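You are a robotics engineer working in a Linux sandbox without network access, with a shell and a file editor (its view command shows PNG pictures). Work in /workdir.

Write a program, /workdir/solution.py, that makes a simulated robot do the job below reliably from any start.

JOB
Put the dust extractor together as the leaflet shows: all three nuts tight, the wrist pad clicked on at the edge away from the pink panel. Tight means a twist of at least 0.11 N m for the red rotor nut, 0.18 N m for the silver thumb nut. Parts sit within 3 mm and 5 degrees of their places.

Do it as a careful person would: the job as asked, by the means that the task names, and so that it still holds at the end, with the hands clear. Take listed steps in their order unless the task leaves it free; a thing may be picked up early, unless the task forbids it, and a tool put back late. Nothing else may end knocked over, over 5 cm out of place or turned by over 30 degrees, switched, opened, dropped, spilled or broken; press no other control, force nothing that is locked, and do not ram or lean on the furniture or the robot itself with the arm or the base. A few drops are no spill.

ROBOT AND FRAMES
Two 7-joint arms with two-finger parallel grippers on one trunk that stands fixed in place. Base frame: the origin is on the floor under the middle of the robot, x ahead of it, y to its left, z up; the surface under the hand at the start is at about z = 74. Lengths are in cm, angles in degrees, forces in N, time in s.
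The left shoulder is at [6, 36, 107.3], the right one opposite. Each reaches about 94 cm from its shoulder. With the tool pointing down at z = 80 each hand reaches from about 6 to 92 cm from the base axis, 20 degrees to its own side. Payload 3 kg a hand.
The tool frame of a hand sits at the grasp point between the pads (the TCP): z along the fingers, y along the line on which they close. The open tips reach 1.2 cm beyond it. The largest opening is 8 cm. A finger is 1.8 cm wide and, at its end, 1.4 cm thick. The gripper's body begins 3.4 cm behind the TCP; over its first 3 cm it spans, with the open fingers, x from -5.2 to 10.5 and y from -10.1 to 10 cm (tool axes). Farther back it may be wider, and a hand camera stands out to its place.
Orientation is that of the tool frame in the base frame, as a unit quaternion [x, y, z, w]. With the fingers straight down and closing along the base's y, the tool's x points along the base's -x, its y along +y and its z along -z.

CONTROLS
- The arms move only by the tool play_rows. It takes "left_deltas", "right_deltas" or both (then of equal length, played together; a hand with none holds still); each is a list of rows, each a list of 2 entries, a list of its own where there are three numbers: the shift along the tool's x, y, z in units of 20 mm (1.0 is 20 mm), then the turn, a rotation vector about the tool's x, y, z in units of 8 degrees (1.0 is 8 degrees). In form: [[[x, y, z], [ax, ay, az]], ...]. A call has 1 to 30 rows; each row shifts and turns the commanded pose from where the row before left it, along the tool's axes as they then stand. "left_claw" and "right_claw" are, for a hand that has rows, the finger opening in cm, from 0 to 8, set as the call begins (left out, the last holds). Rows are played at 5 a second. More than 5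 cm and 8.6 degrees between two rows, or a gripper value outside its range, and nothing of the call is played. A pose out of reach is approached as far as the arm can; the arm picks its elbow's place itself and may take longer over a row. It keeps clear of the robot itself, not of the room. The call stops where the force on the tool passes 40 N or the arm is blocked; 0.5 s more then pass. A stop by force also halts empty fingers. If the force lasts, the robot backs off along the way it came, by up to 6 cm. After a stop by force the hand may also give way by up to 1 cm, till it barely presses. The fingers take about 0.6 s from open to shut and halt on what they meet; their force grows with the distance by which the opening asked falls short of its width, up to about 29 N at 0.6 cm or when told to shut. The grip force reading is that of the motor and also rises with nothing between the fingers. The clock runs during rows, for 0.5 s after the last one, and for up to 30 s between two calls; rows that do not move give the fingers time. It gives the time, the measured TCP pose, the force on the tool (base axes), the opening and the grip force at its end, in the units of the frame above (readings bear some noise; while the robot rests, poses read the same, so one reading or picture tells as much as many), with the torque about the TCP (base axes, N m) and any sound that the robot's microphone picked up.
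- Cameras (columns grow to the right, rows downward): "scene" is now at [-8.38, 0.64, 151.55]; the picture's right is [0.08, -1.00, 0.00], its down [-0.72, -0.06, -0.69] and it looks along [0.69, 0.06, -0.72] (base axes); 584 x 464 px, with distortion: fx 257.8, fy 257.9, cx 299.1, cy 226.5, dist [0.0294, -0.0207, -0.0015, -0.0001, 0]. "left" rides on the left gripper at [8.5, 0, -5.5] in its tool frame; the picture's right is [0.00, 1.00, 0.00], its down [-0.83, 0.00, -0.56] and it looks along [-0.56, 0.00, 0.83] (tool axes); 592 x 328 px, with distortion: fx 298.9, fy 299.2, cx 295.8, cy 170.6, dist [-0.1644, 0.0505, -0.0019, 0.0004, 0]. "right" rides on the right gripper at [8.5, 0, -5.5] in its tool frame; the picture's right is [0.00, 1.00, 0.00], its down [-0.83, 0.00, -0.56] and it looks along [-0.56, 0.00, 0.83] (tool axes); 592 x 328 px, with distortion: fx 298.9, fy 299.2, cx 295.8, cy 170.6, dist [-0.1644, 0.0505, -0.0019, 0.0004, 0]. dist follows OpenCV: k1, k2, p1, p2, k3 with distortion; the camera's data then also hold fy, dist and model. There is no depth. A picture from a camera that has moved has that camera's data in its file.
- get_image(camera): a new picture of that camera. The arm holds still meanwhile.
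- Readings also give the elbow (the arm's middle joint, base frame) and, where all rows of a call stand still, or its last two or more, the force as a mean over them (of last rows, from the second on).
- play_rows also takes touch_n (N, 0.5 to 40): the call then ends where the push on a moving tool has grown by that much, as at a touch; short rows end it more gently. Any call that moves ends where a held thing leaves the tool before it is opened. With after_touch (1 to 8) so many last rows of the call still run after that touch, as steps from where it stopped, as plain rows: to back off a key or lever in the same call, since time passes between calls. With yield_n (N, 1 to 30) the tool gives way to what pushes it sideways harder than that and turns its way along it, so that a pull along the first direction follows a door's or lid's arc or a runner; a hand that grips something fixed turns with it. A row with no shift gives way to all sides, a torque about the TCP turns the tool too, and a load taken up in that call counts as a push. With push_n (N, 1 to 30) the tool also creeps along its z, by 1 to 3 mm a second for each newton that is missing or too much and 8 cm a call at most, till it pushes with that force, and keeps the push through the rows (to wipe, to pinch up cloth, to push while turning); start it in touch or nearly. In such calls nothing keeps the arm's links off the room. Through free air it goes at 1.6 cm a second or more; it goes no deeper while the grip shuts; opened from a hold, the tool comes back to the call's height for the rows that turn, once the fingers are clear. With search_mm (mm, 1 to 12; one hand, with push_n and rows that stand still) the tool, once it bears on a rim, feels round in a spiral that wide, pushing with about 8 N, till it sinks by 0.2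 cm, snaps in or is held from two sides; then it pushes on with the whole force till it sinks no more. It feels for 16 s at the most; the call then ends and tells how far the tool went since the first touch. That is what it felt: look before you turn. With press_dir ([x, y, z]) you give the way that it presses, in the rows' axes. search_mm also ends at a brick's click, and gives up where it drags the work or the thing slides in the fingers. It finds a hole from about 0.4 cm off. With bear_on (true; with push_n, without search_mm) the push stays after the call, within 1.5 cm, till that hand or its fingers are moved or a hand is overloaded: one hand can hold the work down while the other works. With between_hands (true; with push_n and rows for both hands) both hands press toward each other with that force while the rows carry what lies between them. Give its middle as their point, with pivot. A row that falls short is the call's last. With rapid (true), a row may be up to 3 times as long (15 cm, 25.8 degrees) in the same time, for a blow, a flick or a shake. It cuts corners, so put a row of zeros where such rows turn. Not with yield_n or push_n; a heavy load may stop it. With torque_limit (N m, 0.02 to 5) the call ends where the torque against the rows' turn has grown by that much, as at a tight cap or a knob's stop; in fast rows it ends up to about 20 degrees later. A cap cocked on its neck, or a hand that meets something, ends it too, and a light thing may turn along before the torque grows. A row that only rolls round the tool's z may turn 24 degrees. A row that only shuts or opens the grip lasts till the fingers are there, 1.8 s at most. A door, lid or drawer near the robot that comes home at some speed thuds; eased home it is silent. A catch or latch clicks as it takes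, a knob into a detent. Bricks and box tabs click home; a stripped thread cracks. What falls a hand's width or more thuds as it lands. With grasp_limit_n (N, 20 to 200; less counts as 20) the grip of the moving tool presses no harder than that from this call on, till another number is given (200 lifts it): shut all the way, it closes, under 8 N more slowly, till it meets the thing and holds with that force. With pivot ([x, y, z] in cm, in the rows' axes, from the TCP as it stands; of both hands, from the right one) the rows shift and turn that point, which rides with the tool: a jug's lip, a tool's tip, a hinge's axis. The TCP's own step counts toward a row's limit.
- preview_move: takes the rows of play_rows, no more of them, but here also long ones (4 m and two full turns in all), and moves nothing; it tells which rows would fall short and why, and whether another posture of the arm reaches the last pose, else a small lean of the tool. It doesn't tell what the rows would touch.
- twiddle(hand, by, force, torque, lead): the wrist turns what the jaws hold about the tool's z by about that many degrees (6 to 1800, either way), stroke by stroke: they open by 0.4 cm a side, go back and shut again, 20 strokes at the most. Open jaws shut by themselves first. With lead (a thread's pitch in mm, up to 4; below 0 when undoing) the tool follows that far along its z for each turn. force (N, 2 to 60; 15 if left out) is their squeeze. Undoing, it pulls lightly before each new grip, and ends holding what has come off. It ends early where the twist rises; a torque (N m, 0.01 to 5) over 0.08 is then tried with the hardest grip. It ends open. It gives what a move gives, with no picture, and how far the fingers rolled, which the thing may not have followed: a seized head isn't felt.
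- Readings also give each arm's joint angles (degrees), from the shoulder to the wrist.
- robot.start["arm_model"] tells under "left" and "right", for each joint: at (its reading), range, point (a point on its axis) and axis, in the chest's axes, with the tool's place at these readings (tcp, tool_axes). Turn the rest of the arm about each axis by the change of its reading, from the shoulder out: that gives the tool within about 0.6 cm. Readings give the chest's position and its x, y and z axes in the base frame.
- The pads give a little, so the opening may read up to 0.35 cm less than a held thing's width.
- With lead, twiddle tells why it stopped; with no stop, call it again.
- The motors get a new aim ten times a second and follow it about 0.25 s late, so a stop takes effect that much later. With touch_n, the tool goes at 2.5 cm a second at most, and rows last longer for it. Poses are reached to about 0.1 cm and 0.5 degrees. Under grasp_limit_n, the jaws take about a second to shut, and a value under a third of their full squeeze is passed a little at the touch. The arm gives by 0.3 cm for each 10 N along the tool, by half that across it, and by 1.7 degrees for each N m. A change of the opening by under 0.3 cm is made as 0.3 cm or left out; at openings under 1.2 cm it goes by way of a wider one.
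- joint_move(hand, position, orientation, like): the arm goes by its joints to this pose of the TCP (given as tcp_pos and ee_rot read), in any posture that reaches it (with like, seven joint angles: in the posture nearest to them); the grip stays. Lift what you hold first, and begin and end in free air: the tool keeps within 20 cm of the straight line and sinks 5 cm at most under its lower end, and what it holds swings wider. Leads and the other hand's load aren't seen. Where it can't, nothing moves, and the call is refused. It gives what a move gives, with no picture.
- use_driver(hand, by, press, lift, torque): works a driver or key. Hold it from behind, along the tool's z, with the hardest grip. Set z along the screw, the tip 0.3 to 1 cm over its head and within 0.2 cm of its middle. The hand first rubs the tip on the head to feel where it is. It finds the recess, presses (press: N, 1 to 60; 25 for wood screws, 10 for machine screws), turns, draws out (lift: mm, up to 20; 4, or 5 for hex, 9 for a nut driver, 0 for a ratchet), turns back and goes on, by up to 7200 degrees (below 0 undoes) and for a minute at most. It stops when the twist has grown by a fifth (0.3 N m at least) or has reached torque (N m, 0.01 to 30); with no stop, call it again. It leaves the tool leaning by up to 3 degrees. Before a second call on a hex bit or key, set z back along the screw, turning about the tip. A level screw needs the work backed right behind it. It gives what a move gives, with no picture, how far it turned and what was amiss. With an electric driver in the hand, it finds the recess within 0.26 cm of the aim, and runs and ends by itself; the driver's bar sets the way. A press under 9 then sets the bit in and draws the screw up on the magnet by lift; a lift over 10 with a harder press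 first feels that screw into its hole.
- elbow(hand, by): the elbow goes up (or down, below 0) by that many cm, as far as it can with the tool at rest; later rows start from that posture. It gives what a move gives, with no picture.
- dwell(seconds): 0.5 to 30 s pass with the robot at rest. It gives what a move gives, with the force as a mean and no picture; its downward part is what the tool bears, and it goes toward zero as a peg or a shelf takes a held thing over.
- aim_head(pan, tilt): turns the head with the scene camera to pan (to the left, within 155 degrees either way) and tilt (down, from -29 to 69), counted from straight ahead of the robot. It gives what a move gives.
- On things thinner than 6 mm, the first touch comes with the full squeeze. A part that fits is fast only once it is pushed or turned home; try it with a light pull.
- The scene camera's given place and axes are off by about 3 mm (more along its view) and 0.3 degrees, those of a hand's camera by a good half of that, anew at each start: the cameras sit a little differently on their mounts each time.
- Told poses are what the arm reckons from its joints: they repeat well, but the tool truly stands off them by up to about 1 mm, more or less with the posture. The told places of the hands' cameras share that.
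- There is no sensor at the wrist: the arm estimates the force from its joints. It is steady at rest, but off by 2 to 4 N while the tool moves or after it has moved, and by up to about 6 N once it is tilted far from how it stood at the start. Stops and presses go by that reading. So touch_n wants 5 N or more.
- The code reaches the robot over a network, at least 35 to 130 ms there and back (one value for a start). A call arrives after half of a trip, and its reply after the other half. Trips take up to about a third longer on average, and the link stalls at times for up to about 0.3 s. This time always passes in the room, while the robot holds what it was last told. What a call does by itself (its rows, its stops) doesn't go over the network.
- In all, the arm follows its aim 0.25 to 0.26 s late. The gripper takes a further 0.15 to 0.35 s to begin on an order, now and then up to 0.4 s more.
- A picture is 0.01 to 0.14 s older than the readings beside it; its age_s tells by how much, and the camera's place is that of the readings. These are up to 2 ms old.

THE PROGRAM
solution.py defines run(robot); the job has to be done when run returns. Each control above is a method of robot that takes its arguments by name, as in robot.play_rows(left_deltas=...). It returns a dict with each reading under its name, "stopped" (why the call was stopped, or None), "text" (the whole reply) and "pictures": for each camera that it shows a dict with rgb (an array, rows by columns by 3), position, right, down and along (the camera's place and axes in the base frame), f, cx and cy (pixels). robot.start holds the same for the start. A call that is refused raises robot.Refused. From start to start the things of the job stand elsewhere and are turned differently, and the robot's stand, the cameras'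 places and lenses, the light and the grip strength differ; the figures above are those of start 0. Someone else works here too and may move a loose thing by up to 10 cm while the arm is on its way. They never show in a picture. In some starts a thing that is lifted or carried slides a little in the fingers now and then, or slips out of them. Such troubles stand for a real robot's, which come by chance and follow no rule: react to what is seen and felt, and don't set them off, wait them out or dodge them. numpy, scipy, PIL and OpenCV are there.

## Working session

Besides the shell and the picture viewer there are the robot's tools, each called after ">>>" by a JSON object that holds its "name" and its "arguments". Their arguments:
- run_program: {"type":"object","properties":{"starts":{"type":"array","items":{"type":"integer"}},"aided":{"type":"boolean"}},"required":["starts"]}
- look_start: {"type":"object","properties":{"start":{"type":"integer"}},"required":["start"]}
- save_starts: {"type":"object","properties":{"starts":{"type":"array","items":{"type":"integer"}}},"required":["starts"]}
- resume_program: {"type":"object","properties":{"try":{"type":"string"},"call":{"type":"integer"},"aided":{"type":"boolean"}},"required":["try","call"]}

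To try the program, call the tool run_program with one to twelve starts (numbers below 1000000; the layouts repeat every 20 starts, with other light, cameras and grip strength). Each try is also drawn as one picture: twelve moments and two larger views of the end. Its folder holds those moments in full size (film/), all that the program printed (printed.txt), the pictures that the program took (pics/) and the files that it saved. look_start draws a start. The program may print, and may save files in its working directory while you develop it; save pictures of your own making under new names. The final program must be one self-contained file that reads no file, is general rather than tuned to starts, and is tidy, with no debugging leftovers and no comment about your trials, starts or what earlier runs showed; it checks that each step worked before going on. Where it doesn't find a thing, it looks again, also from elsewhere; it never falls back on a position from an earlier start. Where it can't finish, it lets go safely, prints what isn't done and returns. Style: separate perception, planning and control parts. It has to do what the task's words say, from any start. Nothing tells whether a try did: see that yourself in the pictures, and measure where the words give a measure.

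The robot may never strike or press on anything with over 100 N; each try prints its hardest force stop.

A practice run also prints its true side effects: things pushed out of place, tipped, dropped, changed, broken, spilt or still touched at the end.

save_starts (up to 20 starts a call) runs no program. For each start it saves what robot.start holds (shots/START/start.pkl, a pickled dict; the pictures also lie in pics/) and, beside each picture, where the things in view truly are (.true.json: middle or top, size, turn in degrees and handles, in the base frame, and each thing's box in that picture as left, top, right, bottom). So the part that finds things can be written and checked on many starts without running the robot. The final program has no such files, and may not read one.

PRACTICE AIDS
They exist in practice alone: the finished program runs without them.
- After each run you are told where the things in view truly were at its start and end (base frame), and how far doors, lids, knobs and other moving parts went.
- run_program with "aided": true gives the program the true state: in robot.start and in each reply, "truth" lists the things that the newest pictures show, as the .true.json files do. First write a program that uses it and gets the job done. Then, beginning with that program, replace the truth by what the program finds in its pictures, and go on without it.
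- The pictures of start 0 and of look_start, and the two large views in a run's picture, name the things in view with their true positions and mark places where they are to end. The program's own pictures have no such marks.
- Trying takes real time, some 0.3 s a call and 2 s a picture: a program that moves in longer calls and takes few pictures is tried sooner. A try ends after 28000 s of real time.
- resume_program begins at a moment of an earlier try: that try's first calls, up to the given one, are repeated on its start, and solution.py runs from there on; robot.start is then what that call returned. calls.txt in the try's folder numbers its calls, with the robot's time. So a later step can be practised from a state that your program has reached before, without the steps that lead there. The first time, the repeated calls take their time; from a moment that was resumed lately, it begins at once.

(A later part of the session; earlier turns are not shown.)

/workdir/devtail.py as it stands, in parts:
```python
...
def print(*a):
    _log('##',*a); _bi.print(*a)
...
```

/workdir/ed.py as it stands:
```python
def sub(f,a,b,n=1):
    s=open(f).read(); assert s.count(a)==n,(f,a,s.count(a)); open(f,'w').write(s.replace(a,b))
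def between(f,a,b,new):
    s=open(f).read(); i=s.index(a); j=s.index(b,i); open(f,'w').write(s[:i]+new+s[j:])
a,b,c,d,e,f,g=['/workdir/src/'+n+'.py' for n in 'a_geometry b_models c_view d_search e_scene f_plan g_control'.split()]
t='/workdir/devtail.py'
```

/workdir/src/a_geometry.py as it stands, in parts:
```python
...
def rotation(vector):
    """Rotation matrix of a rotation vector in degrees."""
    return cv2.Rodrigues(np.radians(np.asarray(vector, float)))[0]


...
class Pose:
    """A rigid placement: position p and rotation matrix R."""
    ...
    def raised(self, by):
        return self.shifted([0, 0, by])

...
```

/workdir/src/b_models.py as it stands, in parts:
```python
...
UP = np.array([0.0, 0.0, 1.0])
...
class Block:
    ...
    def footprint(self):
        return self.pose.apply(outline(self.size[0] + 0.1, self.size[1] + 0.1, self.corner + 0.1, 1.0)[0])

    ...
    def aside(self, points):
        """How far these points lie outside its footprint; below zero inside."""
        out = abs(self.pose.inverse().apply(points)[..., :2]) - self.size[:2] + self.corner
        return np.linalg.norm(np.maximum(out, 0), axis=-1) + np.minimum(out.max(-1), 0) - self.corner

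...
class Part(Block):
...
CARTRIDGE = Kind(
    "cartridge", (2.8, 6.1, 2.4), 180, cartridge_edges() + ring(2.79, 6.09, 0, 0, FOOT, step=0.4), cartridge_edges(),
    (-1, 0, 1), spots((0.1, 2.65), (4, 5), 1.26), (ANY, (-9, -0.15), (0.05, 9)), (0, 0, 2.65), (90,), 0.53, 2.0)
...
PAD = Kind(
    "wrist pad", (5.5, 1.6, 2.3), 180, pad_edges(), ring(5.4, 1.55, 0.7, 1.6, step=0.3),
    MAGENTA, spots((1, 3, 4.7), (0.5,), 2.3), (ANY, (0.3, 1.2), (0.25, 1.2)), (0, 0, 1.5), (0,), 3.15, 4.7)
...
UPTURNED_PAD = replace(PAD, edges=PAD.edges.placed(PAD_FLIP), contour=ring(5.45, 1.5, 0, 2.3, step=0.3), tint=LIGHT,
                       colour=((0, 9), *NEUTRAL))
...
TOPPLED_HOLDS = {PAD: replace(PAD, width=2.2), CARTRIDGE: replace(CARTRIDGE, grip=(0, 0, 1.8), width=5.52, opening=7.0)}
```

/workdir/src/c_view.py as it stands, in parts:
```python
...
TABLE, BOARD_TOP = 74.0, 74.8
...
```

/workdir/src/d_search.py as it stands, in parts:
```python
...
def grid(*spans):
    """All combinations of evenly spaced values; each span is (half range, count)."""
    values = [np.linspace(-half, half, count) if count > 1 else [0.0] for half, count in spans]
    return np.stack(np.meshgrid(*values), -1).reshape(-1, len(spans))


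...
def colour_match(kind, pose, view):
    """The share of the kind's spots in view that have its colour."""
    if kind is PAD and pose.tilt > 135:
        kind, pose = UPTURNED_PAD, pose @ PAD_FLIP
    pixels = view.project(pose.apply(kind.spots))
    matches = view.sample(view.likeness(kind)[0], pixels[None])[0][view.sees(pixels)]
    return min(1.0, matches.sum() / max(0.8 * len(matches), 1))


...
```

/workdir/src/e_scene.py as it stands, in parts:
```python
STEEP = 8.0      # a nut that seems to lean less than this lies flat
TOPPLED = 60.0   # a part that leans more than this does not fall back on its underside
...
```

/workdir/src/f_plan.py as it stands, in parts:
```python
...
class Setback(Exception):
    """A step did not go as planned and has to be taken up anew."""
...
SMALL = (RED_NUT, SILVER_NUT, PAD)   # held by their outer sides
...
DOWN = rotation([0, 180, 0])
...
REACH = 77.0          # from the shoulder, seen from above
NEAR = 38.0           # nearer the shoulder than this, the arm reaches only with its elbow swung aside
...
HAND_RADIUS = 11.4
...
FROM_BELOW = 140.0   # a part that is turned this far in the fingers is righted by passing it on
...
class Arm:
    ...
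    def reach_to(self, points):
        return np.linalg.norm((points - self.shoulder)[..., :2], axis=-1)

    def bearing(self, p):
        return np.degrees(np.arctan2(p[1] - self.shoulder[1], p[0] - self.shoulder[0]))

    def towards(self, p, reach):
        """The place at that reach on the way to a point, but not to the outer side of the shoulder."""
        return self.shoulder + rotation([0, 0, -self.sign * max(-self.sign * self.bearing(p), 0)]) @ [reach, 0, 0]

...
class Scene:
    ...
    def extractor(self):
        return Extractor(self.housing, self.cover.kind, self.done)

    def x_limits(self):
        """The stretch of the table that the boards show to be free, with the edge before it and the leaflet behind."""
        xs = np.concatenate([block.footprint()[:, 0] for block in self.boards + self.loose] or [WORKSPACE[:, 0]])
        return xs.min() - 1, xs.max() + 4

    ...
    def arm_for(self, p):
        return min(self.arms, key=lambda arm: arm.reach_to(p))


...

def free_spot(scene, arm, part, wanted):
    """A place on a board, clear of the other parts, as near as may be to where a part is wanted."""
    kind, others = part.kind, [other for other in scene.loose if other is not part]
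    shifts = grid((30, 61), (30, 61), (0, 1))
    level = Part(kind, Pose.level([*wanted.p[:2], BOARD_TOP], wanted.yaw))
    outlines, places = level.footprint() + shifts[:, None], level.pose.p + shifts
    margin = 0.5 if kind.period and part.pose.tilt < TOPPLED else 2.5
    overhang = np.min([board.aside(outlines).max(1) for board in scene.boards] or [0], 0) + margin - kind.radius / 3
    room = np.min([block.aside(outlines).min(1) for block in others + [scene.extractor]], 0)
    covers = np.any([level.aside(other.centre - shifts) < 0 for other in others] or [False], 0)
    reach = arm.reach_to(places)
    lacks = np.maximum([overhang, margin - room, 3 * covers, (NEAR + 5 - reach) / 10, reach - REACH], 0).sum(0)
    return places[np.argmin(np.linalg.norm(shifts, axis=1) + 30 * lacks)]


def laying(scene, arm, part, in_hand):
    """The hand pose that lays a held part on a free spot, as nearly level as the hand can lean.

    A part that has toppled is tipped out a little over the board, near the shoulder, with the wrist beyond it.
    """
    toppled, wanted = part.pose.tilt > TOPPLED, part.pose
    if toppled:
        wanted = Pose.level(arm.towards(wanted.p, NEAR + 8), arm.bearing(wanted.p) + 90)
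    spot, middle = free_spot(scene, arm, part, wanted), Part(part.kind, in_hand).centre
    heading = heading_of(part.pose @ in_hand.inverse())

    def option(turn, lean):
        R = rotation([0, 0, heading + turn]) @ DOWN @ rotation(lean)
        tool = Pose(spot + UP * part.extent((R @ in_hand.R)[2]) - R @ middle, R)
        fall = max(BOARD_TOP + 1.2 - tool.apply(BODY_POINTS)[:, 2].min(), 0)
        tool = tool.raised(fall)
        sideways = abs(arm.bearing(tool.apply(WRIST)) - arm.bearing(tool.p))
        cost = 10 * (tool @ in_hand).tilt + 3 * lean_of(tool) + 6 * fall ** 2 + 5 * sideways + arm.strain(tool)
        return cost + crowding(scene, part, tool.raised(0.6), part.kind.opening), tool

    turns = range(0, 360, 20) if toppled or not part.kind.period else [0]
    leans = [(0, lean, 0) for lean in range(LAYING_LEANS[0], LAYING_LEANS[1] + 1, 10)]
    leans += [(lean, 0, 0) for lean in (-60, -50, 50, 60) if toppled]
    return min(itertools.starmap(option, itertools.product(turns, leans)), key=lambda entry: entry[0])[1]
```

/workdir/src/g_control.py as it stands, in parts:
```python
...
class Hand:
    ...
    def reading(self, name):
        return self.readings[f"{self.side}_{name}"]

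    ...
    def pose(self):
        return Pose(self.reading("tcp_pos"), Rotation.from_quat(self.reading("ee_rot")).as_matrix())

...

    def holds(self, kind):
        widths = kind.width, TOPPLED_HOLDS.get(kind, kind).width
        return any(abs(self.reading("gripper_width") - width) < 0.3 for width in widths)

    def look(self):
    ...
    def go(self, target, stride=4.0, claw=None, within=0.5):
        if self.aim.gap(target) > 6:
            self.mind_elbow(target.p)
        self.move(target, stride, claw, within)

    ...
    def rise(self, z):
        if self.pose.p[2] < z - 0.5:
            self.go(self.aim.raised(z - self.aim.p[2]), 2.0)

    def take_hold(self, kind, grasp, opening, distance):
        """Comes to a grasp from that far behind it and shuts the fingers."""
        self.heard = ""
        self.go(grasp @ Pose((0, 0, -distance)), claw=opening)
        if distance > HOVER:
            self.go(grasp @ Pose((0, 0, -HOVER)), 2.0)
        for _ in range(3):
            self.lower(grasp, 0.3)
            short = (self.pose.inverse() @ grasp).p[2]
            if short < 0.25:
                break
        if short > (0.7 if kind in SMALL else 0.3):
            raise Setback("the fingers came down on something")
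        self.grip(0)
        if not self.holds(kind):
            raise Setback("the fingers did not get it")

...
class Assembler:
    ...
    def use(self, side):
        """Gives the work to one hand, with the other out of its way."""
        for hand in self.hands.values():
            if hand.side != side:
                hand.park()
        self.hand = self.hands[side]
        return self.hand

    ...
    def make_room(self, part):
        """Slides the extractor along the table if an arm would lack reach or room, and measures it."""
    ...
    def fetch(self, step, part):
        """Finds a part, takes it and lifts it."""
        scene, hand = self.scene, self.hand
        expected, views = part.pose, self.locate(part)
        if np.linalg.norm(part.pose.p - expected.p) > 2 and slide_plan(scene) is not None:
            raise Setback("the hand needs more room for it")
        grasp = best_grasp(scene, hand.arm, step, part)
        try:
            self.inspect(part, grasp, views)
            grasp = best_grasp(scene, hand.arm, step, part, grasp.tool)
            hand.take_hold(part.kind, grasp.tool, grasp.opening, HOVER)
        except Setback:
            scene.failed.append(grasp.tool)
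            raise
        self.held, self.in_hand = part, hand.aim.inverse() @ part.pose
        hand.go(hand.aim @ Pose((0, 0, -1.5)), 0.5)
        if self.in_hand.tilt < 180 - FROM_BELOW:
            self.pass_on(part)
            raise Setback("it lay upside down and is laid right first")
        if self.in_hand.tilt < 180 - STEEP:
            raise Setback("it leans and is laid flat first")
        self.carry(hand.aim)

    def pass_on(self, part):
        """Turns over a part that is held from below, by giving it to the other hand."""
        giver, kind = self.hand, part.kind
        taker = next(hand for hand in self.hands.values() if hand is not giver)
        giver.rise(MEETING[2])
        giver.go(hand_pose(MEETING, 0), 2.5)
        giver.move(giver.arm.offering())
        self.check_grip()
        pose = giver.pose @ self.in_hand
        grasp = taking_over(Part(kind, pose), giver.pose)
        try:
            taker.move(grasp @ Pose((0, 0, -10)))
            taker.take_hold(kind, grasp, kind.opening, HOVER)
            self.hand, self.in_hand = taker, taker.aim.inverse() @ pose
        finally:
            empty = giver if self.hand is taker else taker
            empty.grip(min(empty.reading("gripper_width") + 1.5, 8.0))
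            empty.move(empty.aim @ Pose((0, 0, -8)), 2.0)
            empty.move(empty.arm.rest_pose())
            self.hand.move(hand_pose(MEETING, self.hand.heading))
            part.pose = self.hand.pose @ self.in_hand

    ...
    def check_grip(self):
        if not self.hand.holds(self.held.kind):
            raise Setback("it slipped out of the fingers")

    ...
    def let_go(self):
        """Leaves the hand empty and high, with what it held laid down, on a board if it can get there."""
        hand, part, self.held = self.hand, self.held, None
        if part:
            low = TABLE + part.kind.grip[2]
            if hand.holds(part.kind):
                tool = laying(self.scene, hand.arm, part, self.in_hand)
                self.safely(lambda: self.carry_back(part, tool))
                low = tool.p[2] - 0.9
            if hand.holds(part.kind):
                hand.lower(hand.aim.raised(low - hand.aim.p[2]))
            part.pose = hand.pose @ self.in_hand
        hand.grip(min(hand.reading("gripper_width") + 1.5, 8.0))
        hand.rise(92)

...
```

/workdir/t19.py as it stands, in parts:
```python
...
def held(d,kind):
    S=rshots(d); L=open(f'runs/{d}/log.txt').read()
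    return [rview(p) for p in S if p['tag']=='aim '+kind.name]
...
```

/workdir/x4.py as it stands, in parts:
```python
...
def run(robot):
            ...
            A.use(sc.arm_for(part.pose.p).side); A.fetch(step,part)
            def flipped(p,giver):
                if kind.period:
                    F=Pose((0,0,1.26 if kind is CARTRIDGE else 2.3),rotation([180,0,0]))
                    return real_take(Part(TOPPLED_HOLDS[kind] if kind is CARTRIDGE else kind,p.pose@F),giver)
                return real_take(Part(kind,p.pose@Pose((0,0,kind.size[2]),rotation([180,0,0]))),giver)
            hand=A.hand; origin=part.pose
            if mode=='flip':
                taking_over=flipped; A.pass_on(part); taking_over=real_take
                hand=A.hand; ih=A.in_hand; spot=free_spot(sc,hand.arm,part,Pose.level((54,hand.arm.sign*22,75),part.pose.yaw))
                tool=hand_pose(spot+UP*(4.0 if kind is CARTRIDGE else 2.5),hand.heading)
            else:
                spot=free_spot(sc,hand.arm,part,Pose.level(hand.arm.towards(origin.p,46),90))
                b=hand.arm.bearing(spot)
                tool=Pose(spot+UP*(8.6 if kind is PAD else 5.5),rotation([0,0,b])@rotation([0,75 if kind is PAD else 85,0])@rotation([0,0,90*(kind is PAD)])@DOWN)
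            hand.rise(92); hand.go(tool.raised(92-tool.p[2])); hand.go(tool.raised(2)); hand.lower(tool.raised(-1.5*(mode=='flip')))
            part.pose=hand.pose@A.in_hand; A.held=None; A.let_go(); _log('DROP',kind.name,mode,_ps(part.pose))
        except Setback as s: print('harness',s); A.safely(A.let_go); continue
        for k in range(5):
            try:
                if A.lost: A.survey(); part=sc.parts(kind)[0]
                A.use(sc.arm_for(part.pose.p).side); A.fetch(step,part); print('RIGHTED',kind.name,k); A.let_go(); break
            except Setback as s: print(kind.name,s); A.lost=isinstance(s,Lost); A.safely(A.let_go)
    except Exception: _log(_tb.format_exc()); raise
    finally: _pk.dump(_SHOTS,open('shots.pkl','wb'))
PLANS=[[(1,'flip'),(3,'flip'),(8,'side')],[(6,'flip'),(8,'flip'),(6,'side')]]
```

```bash
cd /workdir && python3 - <<'E'
from ed import *
sub(d,'''    return min(1.0, matches.sum() / max(0.8 * len(matches), 1))
''','''    telling = 0.85 if kind is UPTURNED_PAD else 1.0   # many things are white
    return telling * min(1.0, matches.sum() / max(0.8 * len(matches), 1))
''')
between(f,'def free_spot(','def laying(','''def free_spot(scene, arm, part, wanted):
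    """A place on a board, clear of the other things, as near as may be to where a part is wanted."""
    kind, others = part.kind, [other for other in scene.loose if other is not part]
    shifts = grid((30, 61), (30, 61), (0, 1))
    level = Part(kind, Pose.level([*wanted.p[:2], BOARD_TOP], wanted.yaw))
    outlines, places = level.footprint() + shifts[:, None], level.pose.p + shifts
    margin = 0.5 if kind.period and part.pose.tilt < TOPPLED else 2.5
    overhang = np.min([board.aside(outlines).max(1) for board in scene.boards] or [0], 0) - min(kind.size[:2]) / 3
    room = np.min([block.aside(outlines).min(1) for block in others + [scene.extractor]], 0)
    covers = np.any([level.aside(other.centre - shifts) < 0 for other in others] or [False], 0)
    reach = arm.reach_to(places)
    needs = [overhang + margin, margin - room, 3 * covers, reach - REACH]
    wishes = [NEAR + 5 - reach, HAND_RADIUS - scene.extractor.aside(places), scene.x_limits()[0] + 8 - outlines[..., 0].min(1)]
    cost = np.linalg.norm(shifts, axis=1) + 30 * np.maximum(needs, 0).sum(0) + 4 * np.maximum(wishes, 0).sum(0)
    return places[cost.argmin()]


''')
sub(f,'for lean in (-60, -50, 50, 60) if toppled]','for lean in (-50, -40, 40, 50) if toppled]')
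sub(g,'''    def holds(self, kind):
        widths = kind.width, TOPPLED_HOLDS.get(kind, kind).width
        return any(abs(self.reading("gripper_width") - width) < 0.3 for width in widths)
''','''    def holds(self, kind, squarely=True):
        """Whether the opening fits a part of that kind. A small one reads wider if it is not held squarely."""
        widths, excess = (kind.width, TOPPLED_HOLDS.get(kind, kind).width), 0.3 if squarely or kind not in SMALL else 0.7
        return any(-0.3 < self.reading("gripper_width") - width < excess for width in widths)
''')
sub(g,'''        if not self.holds(kind):
            raise Setback("the fingers did not get it")''','''        if not self.holds(kind, squarely=False):
            raise Setback("the fingers did not get it")''')
sub(g,'''        if self.in_hand.tilt < 180 - FROM_BELOW:''','''        self.check_grip()
        if self.in_hand.tilt < 180 - FROM_BELOW:''')
sub(g,'''        if self.in_hand.tilt < 180 - STEEP:''','''        if self.in_hand.tilt < 180 - STEEP or not hand.holds(part.kind):''')
sub(g,'''        if not self.hand.holds(self.held.kind):
            raise Setback("it slipped''','''        if not self.hand.holds(self.held.kind, squarely=False):
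            raise Setback("it slipped''')
sub(g,'''            if hand.holds(part.kind):
                tool''','''            if hand.holds(part.kind, squarely=False):
                tool''')
sub(g,'''            if hand.holds(part.kind):
                hand.lower''','''            if hand.holds(part.kind, squarely=False):
                hand.lower''')
s=open('x4.py').read()
s=s.replace("taking_over=flipped; A.pass_on(part); taking_over=real_take","taking_over=flipped; op=kind.opening; kind.opening=7.0 if kind is CARTRIDGE else op\n                try: A.pass_on(part)\n                finally: taking_over=real_take; kind.opening=op")
s=s.replace("""                spot=free_spot(sc,hand.arm,part,Pose.level(hand.arm.towards(origin.p,46),90))
                b=hand.arm.bearing(spot)
                tool=Pose(spot+UP*(8.6 if kind is PAD else 5.5),rotation([0,0,b])@rotation([0,75 if kind is PAD else 85,0])@rotation([0,0,90*(kind is PAD)])@DOWN)""",
"""                spot=free_spot(sc,hand.arm,part,Pose.level(hand.arm.towards(origin.p,50),90))
                b=hand.arm.bearing(spot)
                tool=Pose(spot+UP*(7.6 if kind is PAD else 5.5),rotation([0,0,b])@rotation([0,62 if kind is PAD else 85,0])@rotation([0,0,90*(kind is PAD)])@DOWN)""")
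s=s.replace("A.use(sc.arm_for(part.pose.p).side); A.fetch(step,part); print('RIGHTED'","A.make_room(part); A.fetch(step,part); print('RIGHTED'")
s=s.replace("PLANS=[[(1,'flip'),(3,'flip'),(8,'side')],[(6,'flip'),(8,'flip'),(6,'side')]]","PLANS=[[(3,'flip'),(8,'side')],[(8,'flip'),(3,'flip')]]")
open('x4.py','w').write(s)
E
./mk x4.py
```

```text
(no output)
```

>>> {"name": "run_program", "arguments": {"starts": [100,101], "aided": true}}

```text
start 100: the program ran to its end; ended at 138 s after 70 calls; force stops 0; side effects: none; picture: runs/035_start100/film.png
truly, at the start (base frame, cm): extractor housing middle [73.3, 4.3, 78.6], turned -1.0 degrees; extractor rotor middle [52.2, 27.9, 75.7], turned 28.0 degrees; filter frame middle [73.2, 34.7, 76.2], turned -92.0 degrees; filter cartridge middle [55.7, -10.0, 76.0], turned -179.0 degrees; filter cartridge middle [56.6, -20.6, 76.0], turned -90.0 degrees; extractor grille middle [76.7, -19.7, 75.6], turned -113.0 degrees; red rotor nut middle [49.6, 40.6, 75.3], turned 105.0 degrees; silver thumb nut middle [57.9, 42.7, 75.4], turned -92.0 degrees; silver thumb nut middle [63.2, 45.8, 75.4], turned 10.0 degrees; wrist pad middle [56.6, -28.8, 75.9], turned 0.0 degrees; filter board middle [65.6, -20.0, 74.4], turned -90.0 degrees; door lever middle [23.9, 72.2, 102.1], turned to -0.0 degrees (shut 0.0, open 40.0); rotor board middle [65.2, 34.9, 74.4], turned -92.0 degrees; dust extractor leaflet middle [95.6, 17.9, 87.3], turned -88.0 degrees
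truly, at the end (base frame, cm): extractor housing middle [73.3, 4.3, 78.6], turned -1.0 degrees; extractor rotor middle [52.2, 27.9, 75.7], turned 28.0 degrees; filter frame middle [73.2, 34.7, 76.2], turned -92.0 degrees; filter cartridge middle [55.7, -10.0, 76.0], turned -179.0 degrees; filter cartridge middle [59.9, -22.1, 76.0], turned -91.0 degrees; extractor grille middle [76.7, -19.7, 75.6], turned -113.0 degrees; red rotor nut middle [49.6, 40.6, 75.3], turned 105.0 degrees; silver thumb nut middle [57.9, 42.7, 75.4], turned -92.0 degrees; silver thumb nut middle [63.2, 45.8, 75.4], turned 10.0 degrees; wrist pad middle [59.5, -29.0, 75.9], turned 0.0 degrees; filter board middle [65.6, -20.0, 74.4], turned -90.0 degrees; black powder jar middle [74.6, -44.0, 76.1], turned -90.0 degrees; rotor board middle [65.2, 34.9, 74.4], turned -92.0 degrees; yellow powder jar middle [81.1, -44.0, 76.1], turned -90.0 degrees; purple powder jar middle [74.6, -50.5, 76.1], turned -90.0 degrees; beige powder jar middle [81.1, -50.5, 76.1], turned -90.0 degrees
truly, parts that move: door lever turns from 0 (shut) to 40 (open) degrees: -0 at the start, -0 to -0 on the way, -0 at the end
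harness it has moved
harness the right hand falls short of its aim

start 101: the program ran to its end; ended at 543 s after 271 calls; force stops 0; side effects: none; picture: runs/035_start101/film.png
truly, at the start (base frame, cm): extractor housing middle [64.1, 0.0, 78.6], turned -9.0 degrees; extractor rotor middle [56.1, 16.6, 75.7], turned 91.0 degrees; filter frame middle [73.9, 24.2, 76.2], turned -87.0 degrees; filter cartridge middle [55.8, -21.1, 76.0], turned -87.0 degrees; filter cartridge middle [56.3, -29.9, 76.0], turned -87.0 degrees; extractor grille middle [73.6, -23.5, 75.6], turned -90.0 degrees; red rotor nut middle [50.1, 32.8, 75.3], turned -54.0 degrees; silver thumb nut middle [58.1, 30.9, 75.4], turned -87.0 degrees; silver thumb nut middle [63.6, 31.2, 75.4], turned -87.0 degrees; wrist pad middle [60.6, -39.5, 75.9], turned -105.0 degrees; filter board middle [65.2, -28.8, 74.4], turned -87.0 degrees; door lever middle [23.8, 62.2, 102.1], turned to -0.0 degrees (shut 0.0, open 40.0); rotor board middle [65.9, 23.8, 74.4], turned -87.0 degrees
truly, at the end (base frame, cm): extractor housing middle [64.1, 0.0, 78.6], turned -9.0 degrees; extractor rotor middle [56.1, 16.6, 75.7], turned 91.0 degrees; filter frame middle [73.9, 24.2, 76.2], turned -87.0 degrees; filter cartridge middle [59.8, -19.7, 76.0], turned -90.0 degrees; filter cartridge middle [56.4, -29.7, 76.0], turned -86.0 degrees; extractor grille middle [73.6, -23.5, 75.6], turned -90.0 degrees; red rotor nut middle [50.1, 32.8, 75.3], turned -54.0 degrees; silver thumb nut middle [58.0, 31.0, 75.4], turned -86.0 degrees; silver thumb nut middle [63.6, 31.2, 75.4], turned -87.0 degrees; wrist pad middle [59.9, -34.7, 75.9], turned -177.0 degrees; filter board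 middle [65.2, -28.8, 74.4], turned -87.0 degrees; rotor board middle [65.9, 23.8, 74.4], turned -87.0 degrees; door lever middle [23.8, 62.2, 102.1], turned to -0.0 degrees (shut 0.0, open 40.0); black powder jar middle [74.6, -54.0, 76.1], turned -90.0 degrees; yellow powder jar middle [81.1, -54.0, 76.1], turned -90.0 degrees; dust extractor leaflet middle [94.9, 7.4, 87.3], turned -88.0 degrees
truly, parts that move: door lever turns from 0 (shut) to 40 (open) degrees: -0 at the start, -0 to -0 on the way, -0 at the end
wrist pad it has moved
wrist pad it lay upside down and is laid right first
wrist pad it leans and is laid flat first
wrist pad the fingers came down on something
wrist pad the fingers came down on something
cartridge it lay upside down and is laid right first
RIGHTED cartridge 1
```

```bash
cd /workdir && W=190 ./L2 035_start101 "DROP wrist pad" 0 260 | grep -v " c[0-9]* [lr] [0-9]* *p \|'claw': 7.0" | cut -c1-190 | head -75; echo; W=190 ./L2 035_start100 "harness the right" 8 2
```

```text
149.2 DROP wrist pad flip (61.59 25.91 77.88 y-126.9 t179.5)
149.2 > make_room wrist pad call 73
158.5 find wrist pad 0.54(61.73 25.95 76.23 y-0.5 t14.9) 0.41(65.16 37.02 76.05 y-97.1 t168.3) 3.7s
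158.5 find wrist pad 0.54(61.14 25.99 78.46 y-6.4 t165.1) 0.41(65.47 36.68 73.80 y-177.5 t11.7) 7.7s
175.6 find wrist pad 0.56(61.76 25.92 79.08 y-158.6 t164.8) 3.2s
175.6 find wrist pad 0.56(62.36 26.03 76.86 y-0.1 t15.2) 6.6s
175.6 located (61.88 25.98 78.61 y-174.0 t165.1) T[61.3 25.9 74.8 y180 t165]
175.6 best_grasp (61.88 25.98 78.61 y-174.0 t165.1) T[61.3 25.9 74.8 y180 t165] heading -0 lean 15 open 4.7 drawback 0 crowd 0 strain 10 
185.3 c89 l 12 {'claw': 4.7} p [60.59, 25.97, 92.39] h-0.6 F [0.4, 0.5, 0.7] w 4.72 0.1 j7 8.5 ey 31.21 
186.8 ## wrist pad it has moved
186.8 > let_go call 91
188.1 c92 l 1 {'claw': 6.22} p [60.72, 26.05, 83.09] h-0.5 F [-0.9, 1.1, 2.1] w 6.23 0.1 j7 -1.4 ey 28.18 
189.9 > make_room wrist pad call 93
199.5 find wrist pad 0.61(56.50 24.31 77.55 y-172.7 t177.2) 0.41(65.98 37.05 76.12 y-95.9 t167.9) 3.8s
199.5 find wrist pad 0.61(56.50 24.19 75.25 y175.7 t2.8) 0.41(66.31 36.70 73.87 y-177.6 t12.1) 7.6s
215.5 find wrist pad 0.54(56.52 24.29 74.78 y-4.1 t1.8) 3.2s
215.5 find wrist pad 0.54(56.53 24.22 77.08 y14.6 t178.2) 6.5s
215.5 located (56.54 24.22 77.08 y42.8 t179.2) T[56.4 24.2 74.8 y176 t180]
215.5 best_grasp (56.54 24.22 77.08 y42.8 t179.2) T[56.4 24.2 74.8 y176 t180] heading -4 lean 0 open 4.0 drawback 136 crowd 1196 strain 9 
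226.8 c108 l 11 {'claw': 4.0} p [56.51, 24.21, 91.41] h-4.2 F [-0.4, -0.5, 0.5] w 4.03 0.1 j7 5.9 ey 31.51 
228.4 best_grasp (56.54 24.23 77.09 y34.9 t178.1) T[56.4 24.2 74.8 y176 t180] heading -4 lean 1 open 4.0 drawback 136 crowd 1174 strain 9 
229.5 c111 l 2 {'claw': 4.0} p [56.6, 24.23, 82.15] h-4.2 F [-0.3, -0.1, 0.8] w 4.03 0.1 j7 0.0 ey 28.3 
234.1 c112 l 20 {'touch_n': 6.0} p [56.58, 24.26, 76.6] h-4.1 F [-0.6, 1.1, 1.8] w 4.03 0.0 j7 -2.7 ey 27.1 
235.2 c113 l 1 {'claw': 0} p [56.58, 24.26, 76.6] h-4.1 F [-0.6, 1.0, 1.9] w 3.1 33.8 j7 -2.7 ey 27.1 
249.4 c119 r 3 {'claw': 4.7} p [55.43, -6.55, 96.87] h-0.0 F [0.1, 3.3, -1.2] w 4.64 0.0 j7 -60.7 ey -48.59 
254.0 c120 r 20 {'touch_n': 6.0} p [55.43, -0.98, 97.03] h0.5 F [-0.2, 2.9, -1.4] w 4.64 0.1 j7 -62.1 ey -46.51 
255.7 c121 r 1 {'claw': 0} p [55.44, -0.98, 97.03] h0.5 F [-0.2, 2.8, -1.3] w 3.17 33.5 j7 -62.1 ey -46.51 
256.8 c122 l 1 {'claw': 4.6} p [57.99, 0.01, 97.03] h0.3 F [2.0, 3.4, -2.6] w 4.61 0.2 j7 -58.3 ey 30.91 
264.5 ## wrist pad it lay upside down and is laid right first
264.5 > let_go call 125
264.5 laying [ 58.4 -24.9 79. ] lean 20 part (60.31 -24.90 76.68 y0.6 t20.0) crowd 0 strain 11 
272.7 c128 r 13 {'touch_n': 6.0} p [58.47, -24.88, 78.98] h0.8 F [0.4, 0.1, 1.5] w 3.17 33.6 j7 13.9 ey -35.2 ['stopped in row 11 : the force on the tool changed by as much as was asked']
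273.9 c129 r 1 {'claw': 4.67} p [58.47, -24.88, 78.97] h0.8 F [0.1, 0.3, 0.5] w 4.64 0.0 j7 13.9 ey -35.2 
276.0 > make_room wrist pad call 130
285.9 find wrist pad 0.77(60.57 -24.88 75.49 y3.1 t24.3) 3.8s
299.2 find wrist pad 0.74(60.56 -24.91 75.49 y3.1 t23.0) 3.1s
299.2 located (60.59 -25.48 75.47 y3.0 t0.0) T[60.5 -25.4 74.8 y-177 t27]
299.2 best_grasp (60.59 -25.48 75.47 y3.0 t0.0) T[60.5 -25.4 74.8 y-177 t27] heading 3 lean 0 open 4.7 drawback 147 crowd 1510 strain 8 
305.9 c146 r 11 {'claw': 4.7} p [61.31, -25.47, 91.56] h3.3 F [0.8, 0.4, -0.1] w 4.75 0.0 j7 12.0 ey -35.3 
307.5 best_grasp (60.59 -25.45 75.41 y3.2 t0.0) T[60.5 -25.4 74.8 y-177 t27] heading 3 lean 0 open 4.7 drawback 147 crowd 1540 strain 8 
309.3 c149 r 2 {'claw': 4.7} p [61.31, -25.43, 82.46] h3.1 F [1.1, -0.2, -0.5] w 4.75 0.1 j7 15.9 ey -35.3 
313.8 c150 r 20 {'touch_n': 6.0} p [61.37, -25.35, 77.35] h3.1 F [0.1, 1.0, 0.6] w 4.75 0.1 j7 17.6 ey -35.02 ['stopped in row 20 : the force on the tool changed by as much as was asked']
314.8 c151 r 3 {'touch_n': 6.0} p [61.39, -25.36, 77.35] h3.0 F [-0.4, 0.7, 0.3] w 4.75 0.0 j7 17.6 ey -35.0 ['stopped in row 2 : the force on the tool changed by as much as was asked']
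315.9 c152 r 3 {'touch_n': 6.0} p [61.42, -25.35, 77.35] h3.1 F [-0.5, 0.6, 0.3] w 4.75 0.1 j7 17.6 ey -35.0 ['stopped in row 3 : the force on the tool changed by as much as was asked']
317.6 c153 r 1 {'claw': 0} p [61.41, -25.35, 77.35] h3.1 F [-0.2, 0.7, 0.4] w 3.67 33.6 j7 17.6 ey -35.0 
319.2 ## wrist pad it leans and is laid flat first
319.2 > let_go call 154
319.2 laying [ 61.5 -35.4 78.3] lean 20 part (60.20 -35.47 76.68 y3.2 t20.0) crowd 0 strain 3 
326.8 c158 r 13 {'touch_n': 6.0} p [61.6, -35.36, 78.69] h3.0 F [-0.6, 0.6, 1.1] w 3.64 33.7 j7 3.5 ey -38.41 ['stopped in row 9 : the force on the tool changed by as much as was asked']
328.0 c159 r 1 {'claw': 5.140000000000001} p [61.49, -35.36, 78.69] h3.0 F [-0.1, 0.2, 0.4] w 5.15 0.0 j7 3.6 ey -38.39 
330.1 > make_room wrist pad call 160
340.2 find wrist pad 0.80(60.02 -34.59 74.90 y-177.4 t0.1) 3.9s
340.2 located (60.05 -34.57 74.81 y-177.5 t0.0) T[59.9 -34.7 74.8 y-177 t0]
340.2 best_grasp (60.05 -34.57 74.81 y-177.5 t0.0) T[59.9 -34.7 74.8 y-177 t0] heading 3 lean 0 open 4.0 drawback 49 crowd 1309 strain 1 
349.1 c167 r 9 {'claw': 4.0} p [60.08, -34.56, 90.97] h2.6 F [0.6, 0.1, -0.2] w 3.96 0.1 j7 1.0 ey -36.5 
350.7 best_grasp (60.06 -34.59 74.82 y-177.5 t0.0) T[59.9 -34.7 74.8 y-177 t0] heading 3 lean 0 open 4.0 drawback 49 crowd 1296 strain 1 
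352.5 c170 r 2 {'claw': 4.0} p [60.04, -34.55, 81.77] h2.7 F [0.8, 0.0, -0.3] w 3.96 0.0 j7 4.3 ey -37.4 
356.5 c171 r 20 {'touch_n': 6.0} p [60.1, -34.54, 77.35] h2.7 F [0.9, 0.9, 1.0] w 3.96 0.0 j7 5.3 ey -37.5 ['stopped in row 17 : the force on the tool changed by as much as was asked']
357.6 c172 r 5 {'touch_n': 6.0} p [60.11, -34.54, 77.35] h2.7 F [0.8, 2.0, -0.2] w 3.96 0.1 j7 5.3 ey -37.5 ['stopped in row 3 : the force on the tool changed by as much as was asked']
358.6 c173 r 5 {'touch_n': 6.0} p [60.13, -34.53, 77.35] h2.7 F [0.4, 1.6, -0.1] w 3.96 0.1 j7 5.3 ey -37.5 ['stopped in row 3 : the force on the tool changed by as much as was asked']
358.6 ## wrist pad the fingers came down on something
358.6 > let_go call 173
359.6 c174 r 1 {'claw': 5.46} p [60.13, -34.53, 77.35] h2.7 F [0.5, 1.5, 0.0] w 5.44 0.1 j7 5.3 ey -37.5 
362.0 > make_room wrist pad call 175
368.8 find wrist pad 0.82(60.04 -34.60 74.91 y2.5 t1.2) 
368.8 located (60.06 -34.58 74.82 y2.4 t0.0) T[59.9 -34.7 74.8 y-177 t0]
368.8 best_grasp (60.06 -34.58 74.82 y2.4 t0.0) T[59.9 -34.7 74.8 y-177 t0] heading 2 lean 0 open 4.0 drawback 196 crowd 1299 strain 1 
371.8 c180 r 6 {'claw': 4.0} p [60.85, -34.5, 90.0] h2.4 F [-0.4, 0.2, -1.1] w 3.96 0.1 j7 1.4 ey -36.7 
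373.1 best_grasp (60.07 -34.59 74.82 y2.4 t0.0) T[59.9 -34.7 74.8 y-177 t0] heading 2 lean 0 open 4.0 drawback 196 crowd 1290 strain 1 
374.9 c183 r 2 {'claw': 4.0} p [60.78, -34.56, 81.8] h2.4 F [-0.5, 1.0, -1.1] w 3.96 0.0 j7 3.1 ey -37.1 
379.0 c184 r 20 {'touch_n': 6.0} p [60.83, -34.57, 77.35] h2.4 F [0.8, -0.1, 0.3] w 3.96 0.0 j7 3.9 ey -37.1 ['stopped in row 18 : the force on the tool changed by as much as was asked']
380.1 c185 r 5 {'touch_n': 6.0} p [60.86, -34.56, 77.34] h2.4 F [0.8, 0.3, -0.2] w 3.96 0.0 j7 3.9 ey -37.1 ['stopped in row 3 : the force on the tool changed by as much as was asked']
381.2 c186 r 5 {'touch_n': 6.0} p [60.82, -34.55, 77.35] h2.4 F [1.0, 0.2, -0.4] w 3.96 0.1 j7 3.9 ey -37.1 ['stopped in row 3 : the force on the tool changed by as much as was asked']
381.2 ## wrist pad the fingers came down on something
381.2 > let_go call 186

113.3 c58 r 20 {'touch_n': 6.0} p [56.65, -28.85, 76.35] h-0.3 F [-0.2, 0.4, 1.4] w 4.65 0.1 j7 15.2 ey -35.0 
115.0 c59 r 1 {'claw': 0} p [56.64, -28.85, 76.34] h-0.3 F [0.0, 0.3, 1.3] w 3.15 27.9 j7 15.2 ey -35.0 
116.3 c60 r 4 p [56.66, -28.93, 77.76] h-0.3 F [0.2, 1.7, -1.7] w 3.15 28.1 j7 14.7 ey -35.1 
117.9 c61 r 5 p [56.61, -28.88, 86.32] h-0.3 F [0.3, -0.2, -1.9] w 3.15 28.0 j7 11.6 ey -35.2 
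119.3 c62 r 4 p [56.73, -28.86, 92.04] h-0.3 F [-0.7, -1.3, -2.4] w 3.15 28.0 j7 9.8 ey -35.11 
123.8 c63 r 22 p [64.37, -19.39, 92.02] h92.6 F [0.0, -1.2, 0.9] w 3.15 27.8 j7 -71.9 ey -29.51 
124.5 c64 r 4 p [64.27, -19.38, 91.96] h93.1 F [0.1, -0.7, 2.1] w 3.15 28.1 j7 -72.3 ey -29.51 
125.3 c65 r 4 p [64.28, -19.38, 91.98] h93.2 F [0.3, -0.9, 2.2] w 3.15 28.4 j7 -72.3 ey -29.49 
125.3 ## harness the right hand falls short of its aim
125.3 > let_go call 65
125.3 laying [ 59.7 -28.9 76.3] lean 0 part (59.68 -28.87 74.80 y-0.2 t0.0) crowd 0 strain 8 
```

View /workdir/runs/035_start101/film.png

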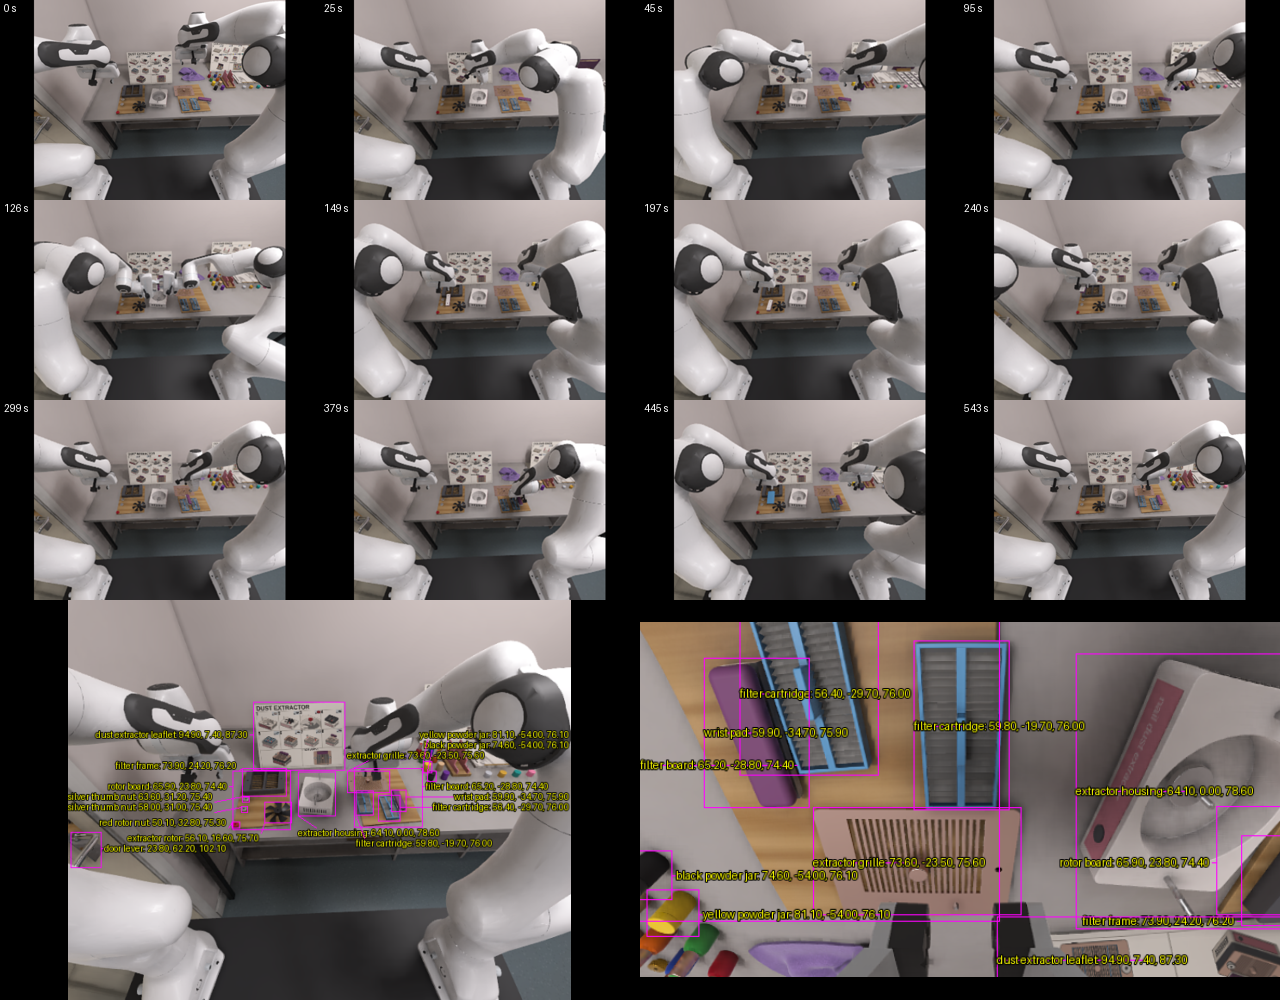

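```bash
cd /workdir && python3 - <<'E'
from ed import *
sub(f,'''    margin = 0.5 if kind.period and part.pose.tilt < TOPPLED else 2.5
''','''    margin = 2.5 if kind in SMALL or part.pose.tilt > TOPPLED else 0.5
''')
s=open('x4.py').read()
i=s.index("                spot=free_spot(sc,hand.arm,part,Pose.level(hand.arm.towards"); j=s.index("            hand.rise(92); hand.go(tool.raised(92")
s=s[:i]+"""                spot=hand.arm.shoulder*[1,1,0]+[47,0,74.8]
                tool=Pose(spot+UP*(7.6 if kind is PAD else 5.5),rotation([0,62 if kind is PAD else 85,0])@rotation([0,0,90*(kind is PAD)])@DOWN)
"""+s[j:]
s=s.replace("PLANS=[[(3,'flip'),(8,'side')],[(8,'flip'),(3,'flip')]]","PLANS=[[(8,'side'),(8,'side')]]")
s=s.replace("""        try:
            A.use(sc.arm_for(part.pose.p).side); A.fetch(step,part)
""","""        try:
            A.use(sc.arm_for(part.pose.p).side)
            try: A.fetch(step,part)
            except Setback: A.let_go(); A.fetch(step,part)
""")
open('x4.py','w').write(s)
E
./mk x4.py; python3 - <<'E'
import json,glob
for s in range(20):
    f=glob.glob(f'/workdir/shots/{s}/pics/*scene.true.json')
    if not f: continue
    T=json.load(open(f[0])); T=T if isinstance(T,list) else T.get('things',T)
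    print(s,[(t['name'][-9:],[round(v) for v in t['centre'][:2]]) for t in T if t['name'] in('wrist pad','filter cartridge','filter board')])
E
```

```text
0 [('cartridge', [56, -10]), ('cartridge', [57, -21]), ('wrist pad', [57, -29]), ('ter board', [66, -20])]
1 [('cartridge', [56, -21]), ('cartridge', [56, -30]), ('wrist pad', [61, -40]), ('ter board', [65, -29])]
2 [('cartridge', [62, -25]), ('cartridge', [61, -34]), ('wrist pad', [61, -42]), ('ter board', [70, -33])]
3 [('cartridge', [46, -22]), ('cartridge', [47, -31]), ('wrist pad', [47, -39]), ('ter board', [56, -30])]
4 [('cartridge', [57, -27]), ('cartridge', [57, -36]), ('wrist pad', [57, -44]), ('ter board', [66, -35])]
5 [('cartridge', [56, -15]), ('cartridge', [57, -26]), ('wrist pad', [57, -34]), ('ter board', [66, -25])]
6 [('cartridge', [58, -27]), ('cartridge', [57, -36]), ('wrist pad', [57, -44]), ('ter board', [66, -35])]
7 [('cartridge', [56, -24]), ('cartridge', [57, -35]), ('wrist pad', [57, -44]), ('ter board', [66, -35])]
8 [('cartridge', [42, -15]), ('cartridge', [42, -25]), ('wrist pad', [42, -32]), ('ter board', [51, -23])]
9 [('cartridge', [63, -16]), ('cartridge', [63, -24]), ('wrist pad', [67, -34])]
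10 [('cartridge', [61, -24]), ('cartridge', [62, -36]), ('wrist pad', [62, -44]), ('ter board', [71, -35])]
11 [('cartridge', [62, -24]), ('cartridge', [61, -36]), ('wrist pad', [64, -45]), ('ter board', [70, -35])]
12 [('cartridge', [51, -20]), ('cartridge', [52, -30]), ('wrist pad', [51, -38]), ('ter board', [60, -30])]
13 [('cartridge', [41, -19]), ('cartridge', [42, -31]), ('wrist pad', [42, -39]), ('ter board', [51, -30])]
14 [('cartridge', [55, -25]), ('cartridge', [57, -36]), ('wrist pad', [57, -44]), ('ter board', [66, -35])]
15 [('cartridge', [52, -22]), ('cartridge', [52, -31]), ('wrist pad', [52, -39]), ('ter board', [61, -30])]
16 [('cartridge', [45, -16]), ('cartridge', [47, -26]), ('wrist pad', [47, -34]), ('ter board', [56, -25])]
17 [('cartridge', [56, -25]), ('cartridge', [56, -34]), ('wrist pad', [56, -42]), ('ter board', [65, -33])]
18 [('cartridge', [52, -22]), ('cartridge', [52, -31]), ('wrist pad', [52, -39]), ('ter board', [61, -30])]
19 [('cartridge', [57, -22]), ('cartridge', [57, -31]), ('wrist pad', [57, -39]), ('ter board', [66, -30])]
```

>>> {"name": "run_program", "arguments": {"starts": [116], "aided": true}}

```text
start 116: the program ran to its end; ended at 385 s after 184 calls; force stops 1, the hardest at 49 N; side effects: none; picture: runs/036_start116/film.png
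truly, at the start (base frame, cm): extractor housing middle [60.5, 1.0, 78.6], turned 15.0 degrees; extractor rotor middle [45.3, 22.6, 75.7], turned -39.0 degrees; filter frame middle [64.0, 30.5, 76.2], turned -88.0 degrees; filter cartridge middle [45.3, -16.1, 76.0], turned 100.0 degrees; filter cartridge middle [46.7, -25.8, 76.0], turned -90.0 degrees; extractor grille middle [63.7, -25.2, 75.6], turned -90.0 degrees; red rotor nut middle [38.5, 40.7, 75.0], turned 66.0 degrees; silver thumb nut middle [48.2, 37.4, 75.4], turned -88.0 degrees; silver thumb nut middle [53.7, 37.6, 75.4], turned -88.0 degrees; wrist pad middle [46.7, -34.0, 75.9], turned 0.0 degrees; rotor board middle [56.0, 30.2, 74.4], turned -88.0 degrees; filter board middle [55.7, -25.2, 74.4], turned -90.0 degrees
truly, at the end (base frame, cm): extractor housing middle [60.5, 1.0, 78.6], turned 15.0 degrees; extractor rotor middle [45.3, 22.6, 75.7], turned -39.0 degrees; filter frame middle [64.0, 30.5, 76.2], turned -88.0 degrees; filter cartridge middle [45.2, -14.8, 76.0], turned 103.0 degrees; filter cartridge middle [46.7, -26.2, 76.0], turned -91.0 degrees; extractor grille middle [63.7, -25.2, 75.6], turned -90.0 degrees; red rotor nut middle [38.5, 40.7, 75.0], turned 66.0 degrees; silver thumb nut middle [48.2, 37.4, 75.4], turned -88.0 degrees; silver thumb nut middle [53.7, 37.6, 75.4], turned -88.0 degrees; wrist pad middle [51.9, -19.7, 76.1], turned 17.0 degrees; filter board middle [55.7, -25.2, 74.4], turned -90.0 degrees; rotor board middle [56.0, 30.2, 74.4], turned -88.0 degrees; black powder jar middle [64.6, -49.0, 76.1], turned -90.0 degrees; yellow powder jar middle [71.1, -49.0, 76.1], turned -90.0 degrees; purple powder jar middle [64.6, -55.5, 76.1], turned -90.0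 degrees; green lacquer bottle middle [77.6, -49.0, 77.4], turned -90.0 degrees
wrist pad it lay upside down and is laid right first
While clearing the hand: the left hand was stopped: stopped in row 11 (left hand): the force on the tool passed its limit at 49 N (the readings are from after the stop) (hand on the other arm); the commanded pose is now the measured one
wrist pad the fingers came down on something
wrist pad the fingers came down on something
wrist pad the fingers came down on something
wrist pad the fingers came down on something
harness the fingers came down on something
```

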